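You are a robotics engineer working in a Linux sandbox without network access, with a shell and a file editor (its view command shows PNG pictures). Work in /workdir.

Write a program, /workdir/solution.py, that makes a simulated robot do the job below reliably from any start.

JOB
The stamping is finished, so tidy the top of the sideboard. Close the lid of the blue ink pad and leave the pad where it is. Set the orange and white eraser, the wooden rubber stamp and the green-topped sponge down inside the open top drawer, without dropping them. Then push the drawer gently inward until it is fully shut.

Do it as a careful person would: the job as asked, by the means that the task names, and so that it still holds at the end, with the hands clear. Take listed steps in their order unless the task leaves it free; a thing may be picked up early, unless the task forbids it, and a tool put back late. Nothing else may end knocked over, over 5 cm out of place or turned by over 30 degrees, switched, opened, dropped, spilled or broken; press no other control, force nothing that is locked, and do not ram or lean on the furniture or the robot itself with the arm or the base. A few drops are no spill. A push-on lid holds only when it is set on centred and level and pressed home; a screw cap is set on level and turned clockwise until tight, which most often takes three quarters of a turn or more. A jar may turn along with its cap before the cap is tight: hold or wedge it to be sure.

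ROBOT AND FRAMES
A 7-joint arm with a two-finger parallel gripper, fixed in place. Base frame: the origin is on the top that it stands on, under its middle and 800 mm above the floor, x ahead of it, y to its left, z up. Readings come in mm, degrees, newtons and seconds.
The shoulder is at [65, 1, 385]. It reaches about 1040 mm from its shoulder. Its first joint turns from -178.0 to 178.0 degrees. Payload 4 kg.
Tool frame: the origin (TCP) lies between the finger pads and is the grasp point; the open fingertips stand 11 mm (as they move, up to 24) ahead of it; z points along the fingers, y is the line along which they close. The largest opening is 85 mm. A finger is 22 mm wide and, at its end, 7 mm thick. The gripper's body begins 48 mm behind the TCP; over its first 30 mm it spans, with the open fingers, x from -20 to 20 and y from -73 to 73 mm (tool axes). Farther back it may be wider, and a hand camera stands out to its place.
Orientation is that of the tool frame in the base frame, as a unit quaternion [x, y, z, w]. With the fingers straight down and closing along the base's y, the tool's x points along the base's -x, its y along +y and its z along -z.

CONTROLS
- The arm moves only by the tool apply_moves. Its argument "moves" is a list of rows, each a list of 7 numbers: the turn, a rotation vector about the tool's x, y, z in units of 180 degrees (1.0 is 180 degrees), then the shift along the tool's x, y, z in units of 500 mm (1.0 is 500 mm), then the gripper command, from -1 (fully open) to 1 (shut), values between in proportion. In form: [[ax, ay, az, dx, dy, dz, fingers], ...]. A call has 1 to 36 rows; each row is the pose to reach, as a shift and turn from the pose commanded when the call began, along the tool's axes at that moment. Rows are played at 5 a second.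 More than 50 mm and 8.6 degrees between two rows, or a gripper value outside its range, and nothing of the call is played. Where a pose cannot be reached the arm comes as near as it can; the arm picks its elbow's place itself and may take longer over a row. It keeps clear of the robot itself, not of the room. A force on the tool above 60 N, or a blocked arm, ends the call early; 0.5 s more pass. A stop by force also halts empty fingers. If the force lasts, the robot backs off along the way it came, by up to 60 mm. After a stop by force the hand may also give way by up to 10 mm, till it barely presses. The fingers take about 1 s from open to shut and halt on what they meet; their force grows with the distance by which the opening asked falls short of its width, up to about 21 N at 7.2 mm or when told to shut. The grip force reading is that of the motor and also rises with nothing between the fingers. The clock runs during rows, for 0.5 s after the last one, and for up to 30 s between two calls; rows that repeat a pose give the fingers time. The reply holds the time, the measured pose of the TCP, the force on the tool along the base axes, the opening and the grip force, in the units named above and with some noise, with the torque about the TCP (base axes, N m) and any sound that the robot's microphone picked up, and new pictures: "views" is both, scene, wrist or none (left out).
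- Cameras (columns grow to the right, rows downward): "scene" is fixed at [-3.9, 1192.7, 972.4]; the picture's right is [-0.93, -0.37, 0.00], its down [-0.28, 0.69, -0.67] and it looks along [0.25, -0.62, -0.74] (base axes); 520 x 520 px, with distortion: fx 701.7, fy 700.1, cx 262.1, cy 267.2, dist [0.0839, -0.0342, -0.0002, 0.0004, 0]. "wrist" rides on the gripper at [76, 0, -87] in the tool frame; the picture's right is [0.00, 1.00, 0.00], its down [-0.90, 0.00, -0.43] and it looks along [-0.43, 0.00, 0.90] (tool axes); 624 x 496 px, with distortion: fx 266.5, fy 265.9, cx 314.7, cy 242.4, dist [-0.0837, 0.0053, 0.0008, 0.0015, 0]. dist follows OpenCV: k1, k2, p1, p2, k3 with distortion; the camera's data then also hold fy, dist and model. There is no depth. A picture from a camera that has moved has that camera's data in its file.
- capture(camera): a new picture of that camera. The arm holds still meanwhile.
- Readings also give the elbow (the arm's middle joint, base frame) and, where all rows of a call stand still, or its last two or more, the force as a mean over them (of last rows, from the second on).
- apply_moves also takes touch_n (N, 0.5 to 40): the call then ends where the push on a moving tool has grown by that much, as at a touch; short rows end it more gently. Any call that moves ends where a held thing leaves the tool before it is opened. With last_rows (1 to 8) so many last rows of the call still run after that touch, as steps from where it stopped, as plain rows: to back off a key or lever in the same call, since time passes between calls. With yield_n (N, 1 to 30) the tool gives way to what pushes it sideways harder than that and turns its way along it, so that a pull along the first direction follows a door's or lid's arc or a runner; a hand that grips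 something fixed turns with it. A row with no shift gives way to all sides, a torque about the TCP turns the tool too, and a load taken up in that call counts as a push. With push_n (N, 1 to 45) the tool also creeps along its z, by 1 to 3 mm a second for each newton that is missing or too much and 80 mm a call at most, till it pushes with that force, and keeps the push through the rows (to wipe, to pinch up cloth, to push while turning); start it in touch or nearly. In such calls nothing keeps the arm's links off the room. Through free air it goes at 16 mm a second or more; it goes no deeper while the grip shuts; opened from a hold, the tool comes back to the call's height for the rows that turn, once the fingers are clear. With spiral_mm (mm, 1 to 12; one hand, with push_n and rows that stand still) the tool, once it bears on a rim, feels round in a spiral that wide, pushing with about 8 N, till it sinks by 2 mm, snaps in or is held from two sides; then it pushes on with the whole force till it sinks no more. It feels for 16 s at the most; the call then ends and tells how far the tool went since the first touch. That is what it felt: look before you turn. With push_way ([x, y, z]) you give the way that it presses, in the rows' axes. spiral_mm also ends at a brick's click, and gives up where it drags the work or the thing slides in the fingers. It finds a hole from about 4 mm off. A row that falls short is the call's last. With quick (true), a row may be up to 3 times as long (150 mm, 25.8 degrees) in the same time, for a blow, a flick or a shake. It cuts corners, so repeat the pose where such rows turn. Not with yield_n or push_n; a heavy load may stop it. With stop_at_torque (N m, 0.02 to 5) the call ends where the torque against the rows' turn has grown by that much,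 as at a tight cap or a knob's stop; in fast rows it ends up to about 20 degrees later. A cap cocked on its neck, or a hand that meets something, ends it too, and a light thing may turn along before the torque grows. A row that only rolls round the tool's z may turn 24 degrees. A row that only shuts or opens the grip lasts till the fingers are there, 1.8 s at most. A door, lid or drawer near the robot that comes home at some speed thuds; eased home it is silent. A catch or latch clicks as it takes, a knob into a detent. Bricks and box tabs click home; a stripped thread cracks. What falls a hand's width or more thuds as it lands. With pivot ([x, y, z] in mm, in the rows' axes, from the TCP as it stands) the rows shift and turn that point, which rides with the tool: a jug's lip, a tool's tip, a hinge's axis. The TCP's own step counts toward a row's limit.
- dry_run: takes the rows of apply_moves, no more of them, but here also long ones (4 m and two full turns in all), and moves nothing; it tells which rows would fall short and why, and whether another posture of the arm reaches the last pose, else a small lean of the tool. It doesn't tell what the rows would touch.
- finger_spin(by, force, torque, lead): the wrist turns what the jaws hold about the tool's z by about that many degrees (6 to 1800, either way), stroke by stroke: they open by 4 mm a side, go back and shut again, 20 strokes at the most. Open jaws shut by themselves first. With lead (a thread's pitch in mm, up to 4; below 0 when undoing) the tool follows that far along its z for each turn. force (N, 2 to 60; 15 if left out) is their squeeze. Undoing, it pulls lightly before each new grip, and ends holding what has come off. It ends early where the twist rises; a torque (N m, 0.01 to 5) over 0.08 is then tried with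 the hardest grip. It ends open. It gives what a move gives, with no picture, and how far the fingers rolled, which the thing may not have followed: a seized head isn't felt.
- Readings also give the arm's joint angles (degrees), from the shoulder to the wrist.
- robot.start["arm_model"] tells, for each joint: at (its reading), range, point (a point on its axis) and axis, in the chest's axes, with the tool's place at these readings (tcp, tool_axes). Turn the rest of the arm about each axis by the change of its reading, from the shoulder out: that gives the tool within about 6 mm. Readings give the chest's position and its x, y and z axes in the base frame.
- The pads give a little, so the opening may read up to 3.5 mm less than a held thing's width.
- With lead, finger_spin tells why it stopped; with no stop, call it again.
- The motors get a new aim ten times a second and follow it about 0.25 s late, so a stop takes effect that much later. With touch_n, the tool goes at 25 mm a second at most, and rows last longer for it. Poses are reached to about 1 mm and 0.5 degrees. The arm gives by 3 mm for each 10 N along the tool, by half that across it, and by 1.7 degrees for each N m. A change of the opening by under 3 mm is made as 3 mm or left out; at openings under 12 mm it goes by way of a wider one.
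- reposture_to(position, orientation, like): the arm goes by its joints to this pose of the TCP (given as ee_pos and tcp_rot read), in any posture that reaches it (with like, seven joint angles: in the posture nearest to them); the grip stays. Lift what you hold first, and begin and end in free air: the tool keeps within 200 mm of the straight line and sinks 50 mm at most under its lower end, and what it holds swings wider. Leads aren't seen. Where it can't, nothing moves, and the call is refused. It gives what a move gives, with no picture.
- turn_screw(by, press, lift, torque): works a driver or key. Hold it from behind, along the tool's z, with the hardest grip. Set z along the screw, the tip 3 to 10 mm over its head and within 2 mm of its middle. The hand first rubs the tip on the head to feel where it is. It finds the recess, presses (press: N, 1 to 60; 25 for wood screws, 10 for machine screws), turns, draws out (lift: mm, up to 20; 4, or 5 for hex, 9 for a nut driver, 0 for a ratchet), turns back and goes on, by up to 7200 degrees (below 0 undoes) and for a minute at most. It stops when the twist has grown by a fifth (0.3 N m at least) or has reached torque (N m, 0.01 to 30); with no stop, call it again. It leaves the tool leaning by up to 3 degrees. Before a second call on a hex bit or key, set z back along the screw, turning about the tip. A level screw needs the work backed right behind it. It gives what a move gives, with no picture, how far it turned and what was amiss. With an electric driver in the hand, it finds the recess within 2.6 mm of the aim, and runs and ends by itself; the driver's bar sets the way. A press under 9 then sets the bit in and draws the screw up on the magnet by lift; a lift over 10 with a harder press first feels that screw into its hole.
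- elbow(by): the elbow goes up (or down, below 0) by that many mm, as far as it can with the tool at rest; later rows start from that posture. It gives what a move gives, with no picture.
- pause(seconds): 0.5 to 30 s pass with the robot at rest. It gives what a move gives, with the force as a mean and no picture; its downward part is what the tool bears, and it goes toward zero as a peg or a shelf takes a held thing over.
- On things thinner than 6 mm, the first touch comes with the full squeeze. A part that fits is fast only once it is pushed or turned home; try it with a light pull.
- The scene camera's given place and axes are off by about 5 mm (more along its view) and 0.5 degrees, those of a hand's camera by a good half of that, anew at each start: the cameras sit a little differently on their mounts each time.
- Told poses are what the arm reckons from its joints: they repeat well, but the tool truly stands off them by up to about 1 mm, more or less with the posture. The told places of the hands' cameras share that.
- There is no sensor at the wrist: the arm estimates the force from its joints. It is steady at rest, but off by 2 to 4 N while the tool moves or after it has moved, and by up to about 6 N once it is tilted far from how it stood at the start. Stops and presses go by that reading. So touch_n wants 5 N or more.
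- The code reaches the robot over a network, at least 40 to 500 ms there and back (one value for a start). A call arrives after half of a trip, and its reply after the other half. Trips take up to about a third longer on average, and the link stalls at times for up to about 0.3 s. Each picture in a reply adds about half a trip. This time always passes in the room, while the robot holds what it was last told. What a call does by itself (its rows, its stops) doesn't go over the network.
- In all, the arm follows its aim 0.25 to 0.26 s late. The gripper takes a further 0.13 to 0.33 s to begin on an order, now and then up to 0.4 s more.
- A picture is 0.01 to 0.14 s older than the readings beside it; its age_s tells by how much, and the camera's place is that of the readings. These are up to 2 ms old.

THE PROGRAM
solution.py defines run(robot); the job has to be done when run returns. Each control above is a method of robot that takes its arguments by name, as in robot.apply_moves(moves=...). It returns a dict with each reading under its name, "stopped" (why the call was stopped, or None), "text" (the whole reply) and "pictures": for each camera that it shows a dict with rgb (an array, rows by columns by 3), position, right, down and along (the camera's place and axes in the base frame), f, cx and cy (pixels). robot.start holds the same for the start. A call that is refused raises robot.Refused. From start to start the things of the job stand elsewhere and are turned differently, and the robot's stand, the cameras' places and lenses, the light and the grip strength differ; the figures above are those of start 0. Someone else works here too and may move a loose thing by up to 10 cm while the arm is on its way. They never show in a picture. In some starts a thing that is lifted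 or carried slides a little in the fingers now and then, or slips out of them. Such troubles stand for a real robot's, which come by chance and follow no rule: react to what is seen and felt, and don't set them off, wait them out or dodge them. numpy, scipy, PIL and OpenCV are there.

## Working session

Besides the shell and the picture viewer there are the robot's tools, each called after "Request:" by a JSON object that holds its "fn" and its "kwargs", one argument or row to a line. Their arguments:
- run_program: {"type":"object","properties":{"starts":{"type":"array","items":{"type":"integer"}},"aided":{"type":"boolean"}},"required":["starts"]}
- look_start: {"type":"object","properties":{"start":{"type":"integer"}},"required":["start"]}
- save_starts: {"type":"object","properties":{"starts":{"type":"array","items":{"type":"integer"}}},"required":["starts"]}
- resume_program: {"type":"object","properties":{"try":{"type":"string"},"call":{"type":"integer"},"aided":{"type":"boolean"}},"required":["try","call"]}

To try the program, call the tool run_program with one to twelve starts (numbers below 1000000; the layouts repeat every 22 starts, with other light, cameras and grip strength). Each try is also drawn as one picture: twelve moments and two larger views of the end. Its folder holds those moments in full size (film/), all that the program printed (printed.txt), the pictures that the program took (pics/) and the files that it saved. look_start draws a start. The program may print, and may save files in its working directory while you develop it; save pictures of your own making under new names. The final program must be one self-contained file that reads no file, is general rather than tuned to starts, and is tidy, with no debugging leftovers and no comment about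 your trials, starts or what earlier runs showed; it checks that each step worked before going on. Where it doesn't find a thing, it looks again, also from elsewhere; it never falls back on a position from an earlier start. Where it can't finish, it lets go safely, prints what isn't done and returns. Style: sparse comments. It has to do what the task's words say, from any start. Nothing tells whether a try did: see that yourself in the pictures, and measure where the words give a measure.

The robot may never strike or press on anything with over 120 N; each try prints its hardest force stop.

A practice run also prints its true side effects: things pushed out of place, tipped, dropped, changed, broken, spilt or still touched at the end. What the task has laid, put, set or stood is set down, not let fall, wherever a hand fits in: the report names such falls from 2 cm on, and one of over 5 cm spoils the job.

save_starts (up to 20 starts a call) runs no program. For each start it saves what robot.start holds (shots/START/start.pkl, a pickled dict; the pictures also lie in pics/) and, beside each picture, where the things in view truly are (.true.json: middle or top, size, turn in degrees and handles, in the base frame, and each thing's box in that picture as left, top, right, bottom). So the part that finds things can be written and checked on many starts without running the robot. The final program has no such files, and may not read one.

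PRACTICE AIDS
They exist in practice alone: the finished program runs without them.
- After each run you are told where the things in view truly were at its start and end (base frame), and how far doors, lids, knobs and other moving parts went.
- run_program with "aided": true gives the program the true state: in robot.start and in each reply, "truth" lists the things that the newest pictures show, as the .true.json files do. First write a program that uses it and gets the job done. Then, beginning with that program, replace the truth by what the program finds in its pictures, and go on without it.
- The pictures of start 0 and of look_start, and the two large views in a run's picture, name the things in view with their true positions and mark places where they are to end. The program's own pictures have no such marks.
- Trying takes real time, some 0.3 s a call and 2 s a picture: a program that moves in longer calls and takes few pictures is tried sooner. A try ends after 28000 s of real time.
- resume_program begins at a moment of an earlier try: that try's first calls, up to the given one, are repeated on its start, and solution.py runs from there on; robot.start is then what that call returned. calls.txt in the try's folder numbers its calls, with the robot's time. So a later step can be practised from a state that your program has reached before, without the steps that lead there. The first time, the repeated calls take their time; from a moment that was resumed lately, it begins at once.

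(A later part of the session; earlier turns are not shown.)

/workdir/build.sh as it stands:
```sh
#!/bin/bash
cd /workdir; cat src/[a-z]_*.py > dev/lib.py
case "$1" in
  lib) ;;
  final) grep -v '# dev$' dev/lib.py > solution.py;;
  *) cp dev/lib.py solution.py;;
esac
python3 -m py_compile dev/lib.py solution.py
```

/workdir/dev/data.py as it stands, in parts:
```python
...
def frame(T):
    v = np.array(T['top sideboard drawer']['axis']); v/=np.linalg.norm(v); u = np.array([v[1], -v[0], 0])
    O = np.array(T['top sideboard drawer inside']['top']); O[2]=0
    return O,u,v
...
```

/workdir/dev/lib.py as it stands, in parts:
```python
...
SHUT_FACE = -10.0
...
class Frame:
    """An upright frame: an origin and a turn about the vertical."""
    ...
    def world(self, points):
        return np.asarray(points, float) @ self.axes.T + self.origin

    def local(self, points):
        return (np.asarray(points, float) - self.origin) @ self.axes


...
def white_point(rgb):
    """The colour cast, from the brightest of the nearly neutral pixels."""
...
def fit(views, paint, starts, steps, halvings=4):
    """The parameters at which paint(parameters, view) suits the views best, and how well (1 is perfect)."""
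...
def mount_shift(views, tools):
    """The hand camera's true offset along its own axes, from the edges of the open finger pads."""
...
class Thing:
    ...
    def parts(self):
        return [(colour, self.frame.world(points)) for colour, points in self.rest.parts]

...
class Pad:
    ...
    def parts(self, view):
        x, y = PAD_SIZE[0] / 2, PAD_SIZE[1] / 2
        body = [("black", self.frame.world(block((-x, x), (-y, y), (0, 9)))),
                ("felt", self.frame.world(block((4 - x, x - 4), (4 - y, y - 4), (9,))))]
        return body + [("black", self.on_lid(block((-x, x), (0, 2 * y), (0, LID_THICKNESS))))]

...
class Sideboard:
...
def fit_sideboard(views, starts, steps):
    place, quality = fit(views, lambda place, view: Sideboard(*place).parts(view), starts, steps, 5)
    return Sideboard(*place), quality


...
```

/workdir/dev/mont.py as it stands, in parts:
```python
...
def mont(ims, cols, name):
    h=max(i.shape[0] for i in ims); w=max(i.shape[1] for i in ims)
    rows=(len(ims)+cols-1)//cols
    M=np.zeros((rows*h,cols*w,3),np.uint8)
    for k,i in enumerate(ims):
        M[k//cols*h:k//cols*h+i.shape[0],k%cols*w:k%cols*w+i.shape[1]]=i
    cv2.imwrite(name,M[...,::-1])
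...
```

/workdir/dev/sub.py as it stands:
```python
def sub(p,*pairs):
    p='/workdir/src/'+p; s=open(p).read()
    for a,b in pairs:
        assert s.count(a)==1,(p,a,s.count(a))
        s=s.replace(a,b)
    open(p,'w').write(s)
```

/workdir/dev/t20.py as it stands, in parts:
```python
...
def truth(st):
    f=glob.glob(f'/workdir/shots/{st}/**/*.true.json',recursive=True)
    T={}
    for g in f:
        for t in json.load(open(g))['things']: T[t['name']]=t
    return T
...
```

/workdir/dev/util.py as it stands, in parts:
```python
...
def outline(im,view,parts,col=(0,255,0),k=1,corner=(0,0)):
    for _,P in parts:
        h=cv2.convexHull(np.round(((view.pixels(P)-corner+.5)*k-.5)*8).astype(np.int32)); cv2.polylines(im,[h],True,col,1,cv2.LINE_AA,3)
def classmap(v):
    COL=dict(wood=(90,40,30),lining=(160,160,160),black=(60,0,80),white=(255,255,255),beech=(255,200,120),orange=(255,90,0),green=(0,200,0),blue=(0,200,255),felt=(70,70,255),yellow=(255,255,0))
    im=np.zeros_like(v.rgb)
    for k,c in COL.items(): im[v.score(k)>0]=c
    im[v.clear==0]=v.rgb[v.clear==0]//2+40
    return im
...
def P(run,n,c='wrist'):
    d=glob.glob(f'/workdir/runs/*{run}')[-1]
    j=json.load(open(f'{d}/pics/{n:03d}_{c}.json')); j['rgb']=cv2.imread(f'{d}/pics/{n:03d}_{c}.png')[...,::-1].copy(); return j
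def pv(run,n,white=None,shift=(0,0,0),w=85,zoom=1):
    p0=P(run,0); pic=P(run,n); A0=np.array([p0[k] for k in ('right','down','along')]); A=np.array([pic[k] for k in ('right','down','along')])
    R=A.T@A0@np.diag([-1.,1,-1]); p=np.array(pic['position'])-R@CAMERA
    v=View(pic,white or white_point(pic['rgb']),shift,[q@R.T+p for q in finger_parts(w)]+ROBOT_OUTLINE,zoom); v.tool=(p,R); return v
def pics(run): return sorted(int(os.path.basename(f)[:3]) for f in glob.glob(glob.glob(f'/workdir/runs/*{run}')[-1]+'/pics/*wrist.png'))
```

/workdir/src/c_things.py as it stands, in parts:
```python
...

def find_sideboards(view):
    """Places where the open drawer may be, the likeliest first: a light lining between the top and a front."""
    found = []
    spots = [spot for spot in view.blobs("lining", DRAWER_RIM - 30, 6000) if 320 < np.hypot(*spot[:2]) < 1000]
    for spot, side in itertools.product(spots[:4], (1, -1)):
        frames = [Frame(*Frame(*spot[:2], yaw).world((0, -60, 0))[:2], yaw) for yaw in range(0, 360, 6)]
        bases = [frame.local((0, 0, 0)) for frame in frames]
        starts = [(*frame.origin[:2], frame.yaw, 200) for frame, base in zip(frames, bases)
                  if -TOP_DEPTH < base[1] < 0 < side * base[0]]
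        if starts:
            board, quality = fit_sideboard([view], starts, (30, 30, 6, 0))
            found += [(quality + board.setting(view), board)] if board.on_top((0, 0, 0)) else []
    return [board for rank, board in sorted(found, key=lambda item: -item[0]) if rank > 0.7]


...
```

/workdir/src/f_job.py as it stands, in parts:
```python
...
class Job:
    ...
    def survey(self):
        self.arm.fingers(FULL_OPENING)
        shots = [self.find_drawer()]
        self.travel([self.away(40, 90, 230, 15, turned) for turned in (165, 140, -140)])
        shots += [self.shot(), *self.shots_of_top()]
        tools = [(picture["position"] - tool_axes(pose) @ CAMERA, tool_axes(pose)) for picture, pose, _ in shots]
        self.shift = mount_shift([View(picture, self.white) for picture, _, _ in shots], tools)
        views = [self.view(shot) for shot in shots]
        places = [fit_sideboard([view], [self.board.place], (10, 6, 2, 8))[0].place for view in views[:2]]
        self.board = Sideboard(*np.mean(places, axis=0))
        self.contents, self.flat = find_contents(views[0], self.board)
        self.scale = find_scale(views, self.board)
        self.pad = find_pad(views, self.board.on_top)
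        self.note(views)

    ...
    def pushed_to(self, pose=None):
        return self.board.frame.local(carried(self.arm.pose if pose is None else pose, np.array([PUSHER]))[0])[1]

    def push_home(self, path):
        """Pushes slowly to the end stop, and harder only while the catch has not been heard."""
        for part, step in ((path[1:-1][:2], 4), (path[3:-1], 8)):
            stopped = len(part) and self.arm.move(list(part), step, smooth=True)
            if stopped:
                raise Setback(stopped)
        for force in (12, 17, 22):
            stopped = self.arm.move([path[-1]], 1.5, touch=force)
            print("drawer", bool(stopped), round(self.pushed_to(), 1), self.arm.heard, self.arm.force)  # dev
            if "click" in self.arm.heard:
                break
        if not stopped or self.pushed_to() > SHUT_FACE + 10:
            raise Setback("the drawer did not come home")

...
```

```bash
cd /workdir/dev; cat > t24.py <<'E'
from t20 import *
ims=[]
for run in sys.argv[1:]:
    n=pics(run)[1:5]
    white=white_point(P(run,n[0])['rgb'])
    vs=[pv(run,k,white) for k in n]
    sh=mount_shift(vs,[v.tool for v in vs])
    T=truth(int(run.split('start')[1])%22)
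    d=T['top sideboard drawer inside']; yaw=d['yaw']+180
    c=d['top']; F=Frame(c[0],c[1],yaw); F=Frame(*F.world((0,-20,0))[:2],yaw)
    vs=[pv(run,k,white,sh) for k in n]
    out=[]
    for v in vs[:2]:
        for off in ((0,0),(0,-12)):
            b,q=fit_sideboard([v],[(*F.world((*off,0))[:2],F.yaw,220-off[1])],(10,6,2,8))
            out+=[(F.local(b.frame.origin)[:2].round().tolist(),round(float(b.frame.yaw-F.yaw),1),round(b.face),round(q,2))]
        if run==sys.argv[1]:
            im=v.rgb.copy(); outline(im,v,Sideboard(*F.origin[:2],F.yaw,220).parts(v)); outline(im,v,b.parts(v),(255,0,0)); ims+=[im,classmap(v)]
    print(run,'shift',sh.round(1),out)
mont(ims,2,'/workdir/view/a.png')
E
cat t20.py | head -20; python t24.py 017_start123; head -3 ../runs/017_start123/printed.txt; tail -22 ../runs/017_start123/printed.txt | cut -c1-150
```

```text
from util import *
import sys
def truth(st):
    f=glob.glob(f'/workdir/shots/{st}/**/*.true.json',recursive=True)
    T={}
    for g in f:
        for t in json.load(open(g))['things']: T[t['name']]=t
    return T
if __name__=='__main__':
  for run in sys.argv[1:]:
    n=pics(run)[1:4]
    white=white_point(P(run,n[0])['rgb'])
    vs=[pv(run,k,white) for k in n]
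    sh=mount_shift(vs,[v.tool for v in vs])
    T=truth(int(run.split('start')[1])%22)
    d=T['top sideboard drawer inside']; yaw=d['yaw']+180 if 'yaw' in d else None
    if yaw is None: print(d); break
    c=d.get('top',d.get('centre')); F=Frame(c[0],c[1],yaw); F=Frame(*F.world((0,-20,0))[:2],yaw)
    vs=[pv(run,k,white,sh) for k in n]
    b,q=fit_sideboard(vs[:1],[(*F.origin[:2],F.yaw,220)],(10,6,2,8))
017_start123 shift [-3.6 -1.2  7.6] [([1.0, 1.0], 0.2, 210, 0.78), ([8.0, -1.0], 0.4, 211, 0.78), ([2.0, -2.0], 0.4, 209, 0.81), ([1.0, -13.0], 0.2, 220, 0.74)]
survey [ 439. -276.] 315.4 221 3 2 [-3.7 -1.2  7.6]
pad 110 0.84 [0.  1.1]
pad 110 0.85 [-1.1  0.4]
SETBACK shut_drawer the drawer did not come home [ 473. -242.  119.   45.  -39.   -0.] 0.0
drawer True 1.6  [ 1.3  2.5 -0.1]
drawer True 1.4  [0.2 1.3 0.1]
drawer True 1.7  [ 0.3  2.1 -0.3]
SETBACK shut_drawer the drawer did not come home [ 472. -242.  120.   45.  -38.    0.] 0.0
drawer True 1.6  [ 1.1  2.2 -1. ]
drawer True 1.6  [1.  1.2 0. ]
drawer True 1.5  [ 1.5  1.6 -0.5]
SETBACK shut_drawer the drawer did not come home [ 472. -242.  120.   45.  -38.   -0.] 0.0
drawer True 1.5  [-0.1  1.2 -1.2]
drawer True 1.6  [ 0.5  1.  -0.6]
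drawer True 1.5  [ 1.1  0.2 -0.5]
SETBACK shut_drawer the drawer did not come home [ 472. -242.  120.   45.  -38.   -0.] 0.0
Traceback (most recent call last):
  File "solution.py", line 1355, in run
    print("elbow", round(job.arm.closest))  # dev
                   ~~~~~^^^^^^^^^^^^^^^^^
TypeError: type numpy.ndarray doesn't define __round__ method
```

View /workdir/view/a.png

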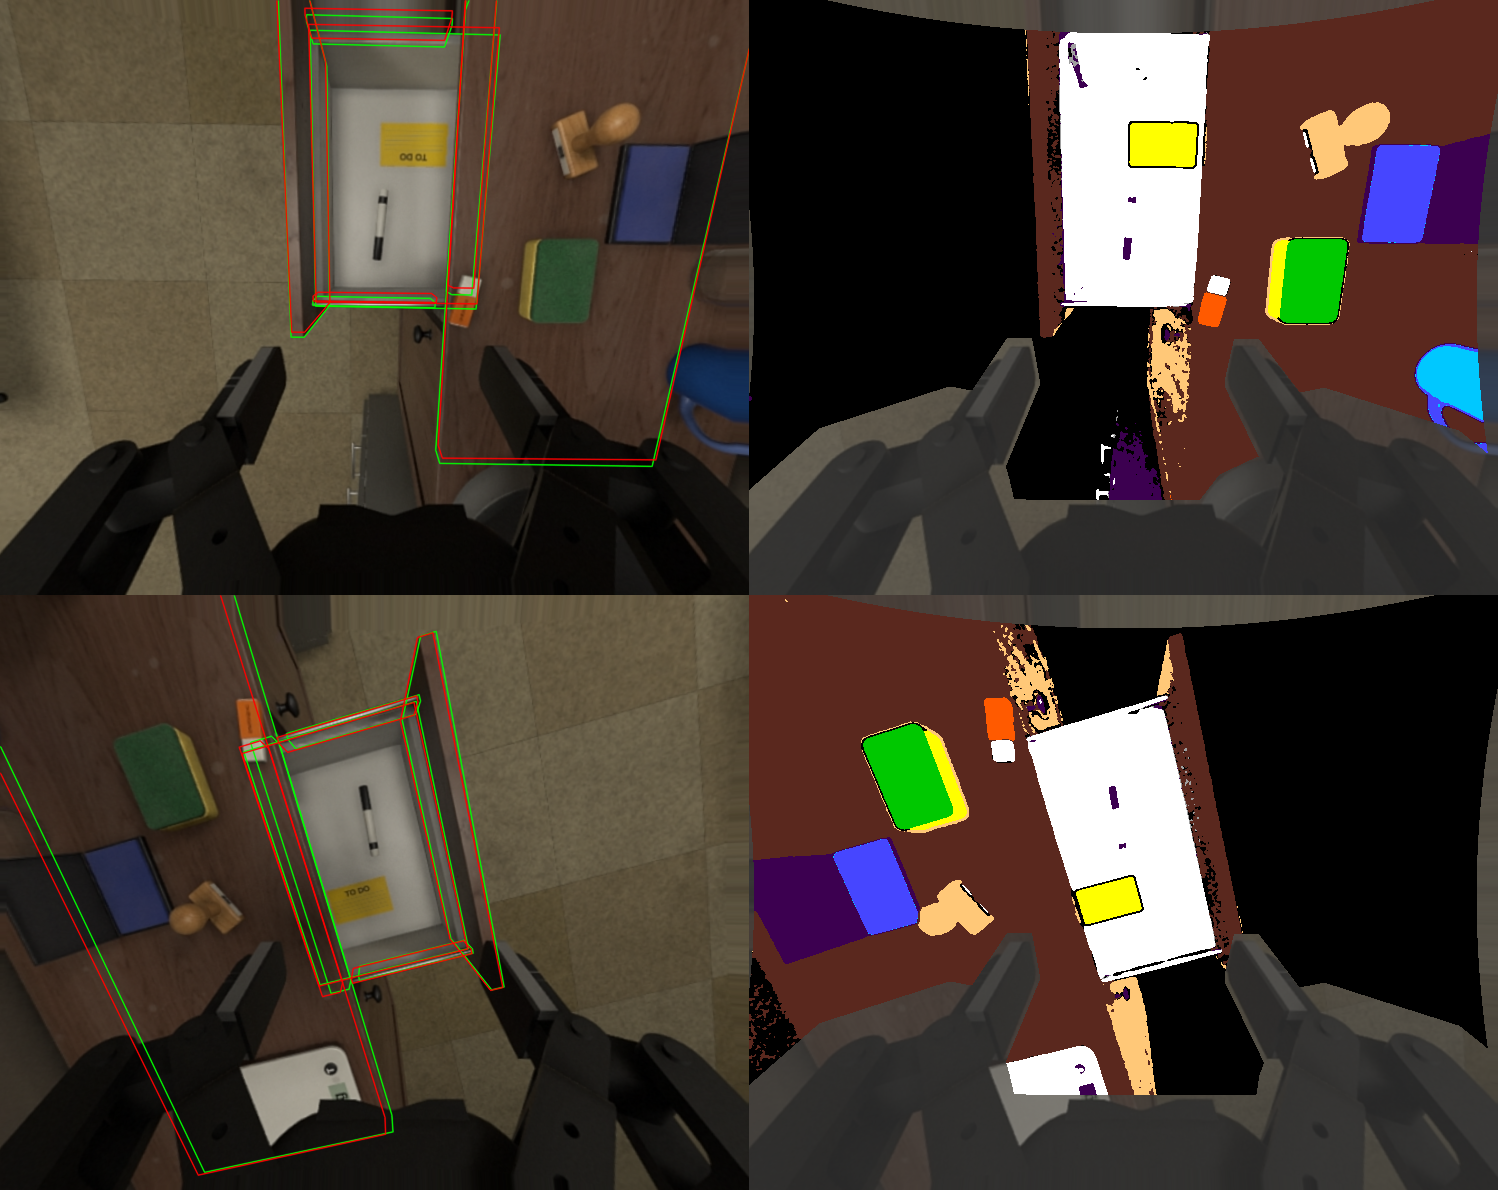

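```bash
cd /workdir/dev; python - <<'E'
from sub import sub
sub('c_things.py',('''def find_sideboards(view):''','''def refit_sideboard(view, board):
    """Fits along the sideboard's own axes, with the top's edge and the drawer's front apart."""
    def moved(x, y, yaw, front):
        return Sideboard(*board.frame.world((x, y, 0))[:2], board.frame.yaw + yaw, board.face - SHUT_FACE + front - y)

    starts = [(x, 0, 0, 0) for x in (0, -25, 25)]
    return moved(*fit([view], lambda change, view: moved(*change).parts(view), starts, (10, 8, 2, 8), 5)[0])


def find_sideboards(view):'''))
sub('f_job.py',('''        places = [fit_sideboard([view], [self.board.place], (10, 6, 2, 8))[0].place for view in views[:2]]
        self.board = Sideboard(*np.mean(places, axis=0))
''','''        self.board = Sideboard(*np.mean([refit_sideboard(view, self.board).place for view in views[:2]], axis=0))
'''))
E
cd ..; ./build.sh; cd dev; cat > t25.py <<'E'
from t20 import *
rng=np.random.default_rng(0)
for run in sys.argv[1:]:
    n=pics(run)[1:5]
    white=white_point(P(run,n[0])['rgb'])
    vs=[pv(run,k,white) for k in n]
    sh=mount_shift(vs,[v.tool for v in vs])
    T=truth(int(run.split('start')[1])%22)
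    d=T['top sideboard drawer inside']; yaw=d['yaw']+180
    c=d['top']; F=Frame(c[0],c[1],yaw); F=Frame(*F.world((0,-20,0))[:2],yaw)
    vs=[pv(run,k,white,sh) for k in n]
    out=[]
    for off in ((0,0,0,0),(15,-18,2,15),(-15,15,-2,-25)):
        b0=Sideboard(*F.world((*off[:2],0))[:2],F.yaw+off[2],220+off[3])
        b=Sideboard(*np.mean([refit_sideboard(v,b0).place for v in vs[:2]],axis=0))
        out+=[(*F.local(b.frame.origin)[:2].round().astype(int).tolist(),round(float(b.frame.yaw-F.yaw),1),round(b.face))]
    print(run,out)
E
time python t25.py $(ls ../runs | grep "^017")
```

```text
017_start121 [(0, 0, 0.0, 210), (-1, 0, -0.0, 210), (-1, 0, 0.0, 210)]
017_start123 [(2, 0, 0.2, 209), (2, -1, 0.2, 210), (2, -1, 0.2, 210)]
017_start124 [(-2, -3, -0.4, 210), (0, -3, -0.1, 210), (-1, -3, -0.2, 210)]
017_start125 [(0, -2, 0.0, 210), (0, -2, 0.0, 210), (0, -2, 0.0, 210)]
017_start126 [(0, -2, -0.0, 210), (0, -2, 0.0, 210), (0, -1, 0.1, 210)]
017_start127 [(1, -1, -0.4, 210), (1, -1, -0.3, 210), (1, -1, -0.3, 210)]
017_start128 [(1, -1, -0.5, 210), (1, -1, -0.6, 210), (1, -1, -0.6, 210)]
017_start129 [(0, -1, 0.0, 210), (0, -1, 0.0, 210), (0, -1, 0.0, 210)]
017_start130 [(-1, 0, 0.2, 209), (0, 0, 0.2, 209), (-1, 0, 0.1, 209)]
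017_start131 [(-1, 0, -0.1, 210), (-1, 0, -0.1, 210), (0, 0, 0.0, 210)]
017_start140 [(1, -2, -0.0, 210), (1, -2, 0.0, 210), (1, -2, -0.0, 210)]
real	0m16.148s
user	0m16.367s
sys	0m0.148s
```

```bash
cd /workdir/dev; python - <<'E'
from sub import sub
sub('f_job.py',('''            if "click" in self.arm.heard:
                break
        if not stopped or self.pushed_to() > SHUT_FACE + 10:
''','''            if "click" in self.arm.heard:
                break
        if not stopped or self.pushed_to() > SHUT_FACE + (20 if "click" in self.arm.heard else 8):
'''))
E
cd ..; ./build.sh
```

```text
(no output)
```

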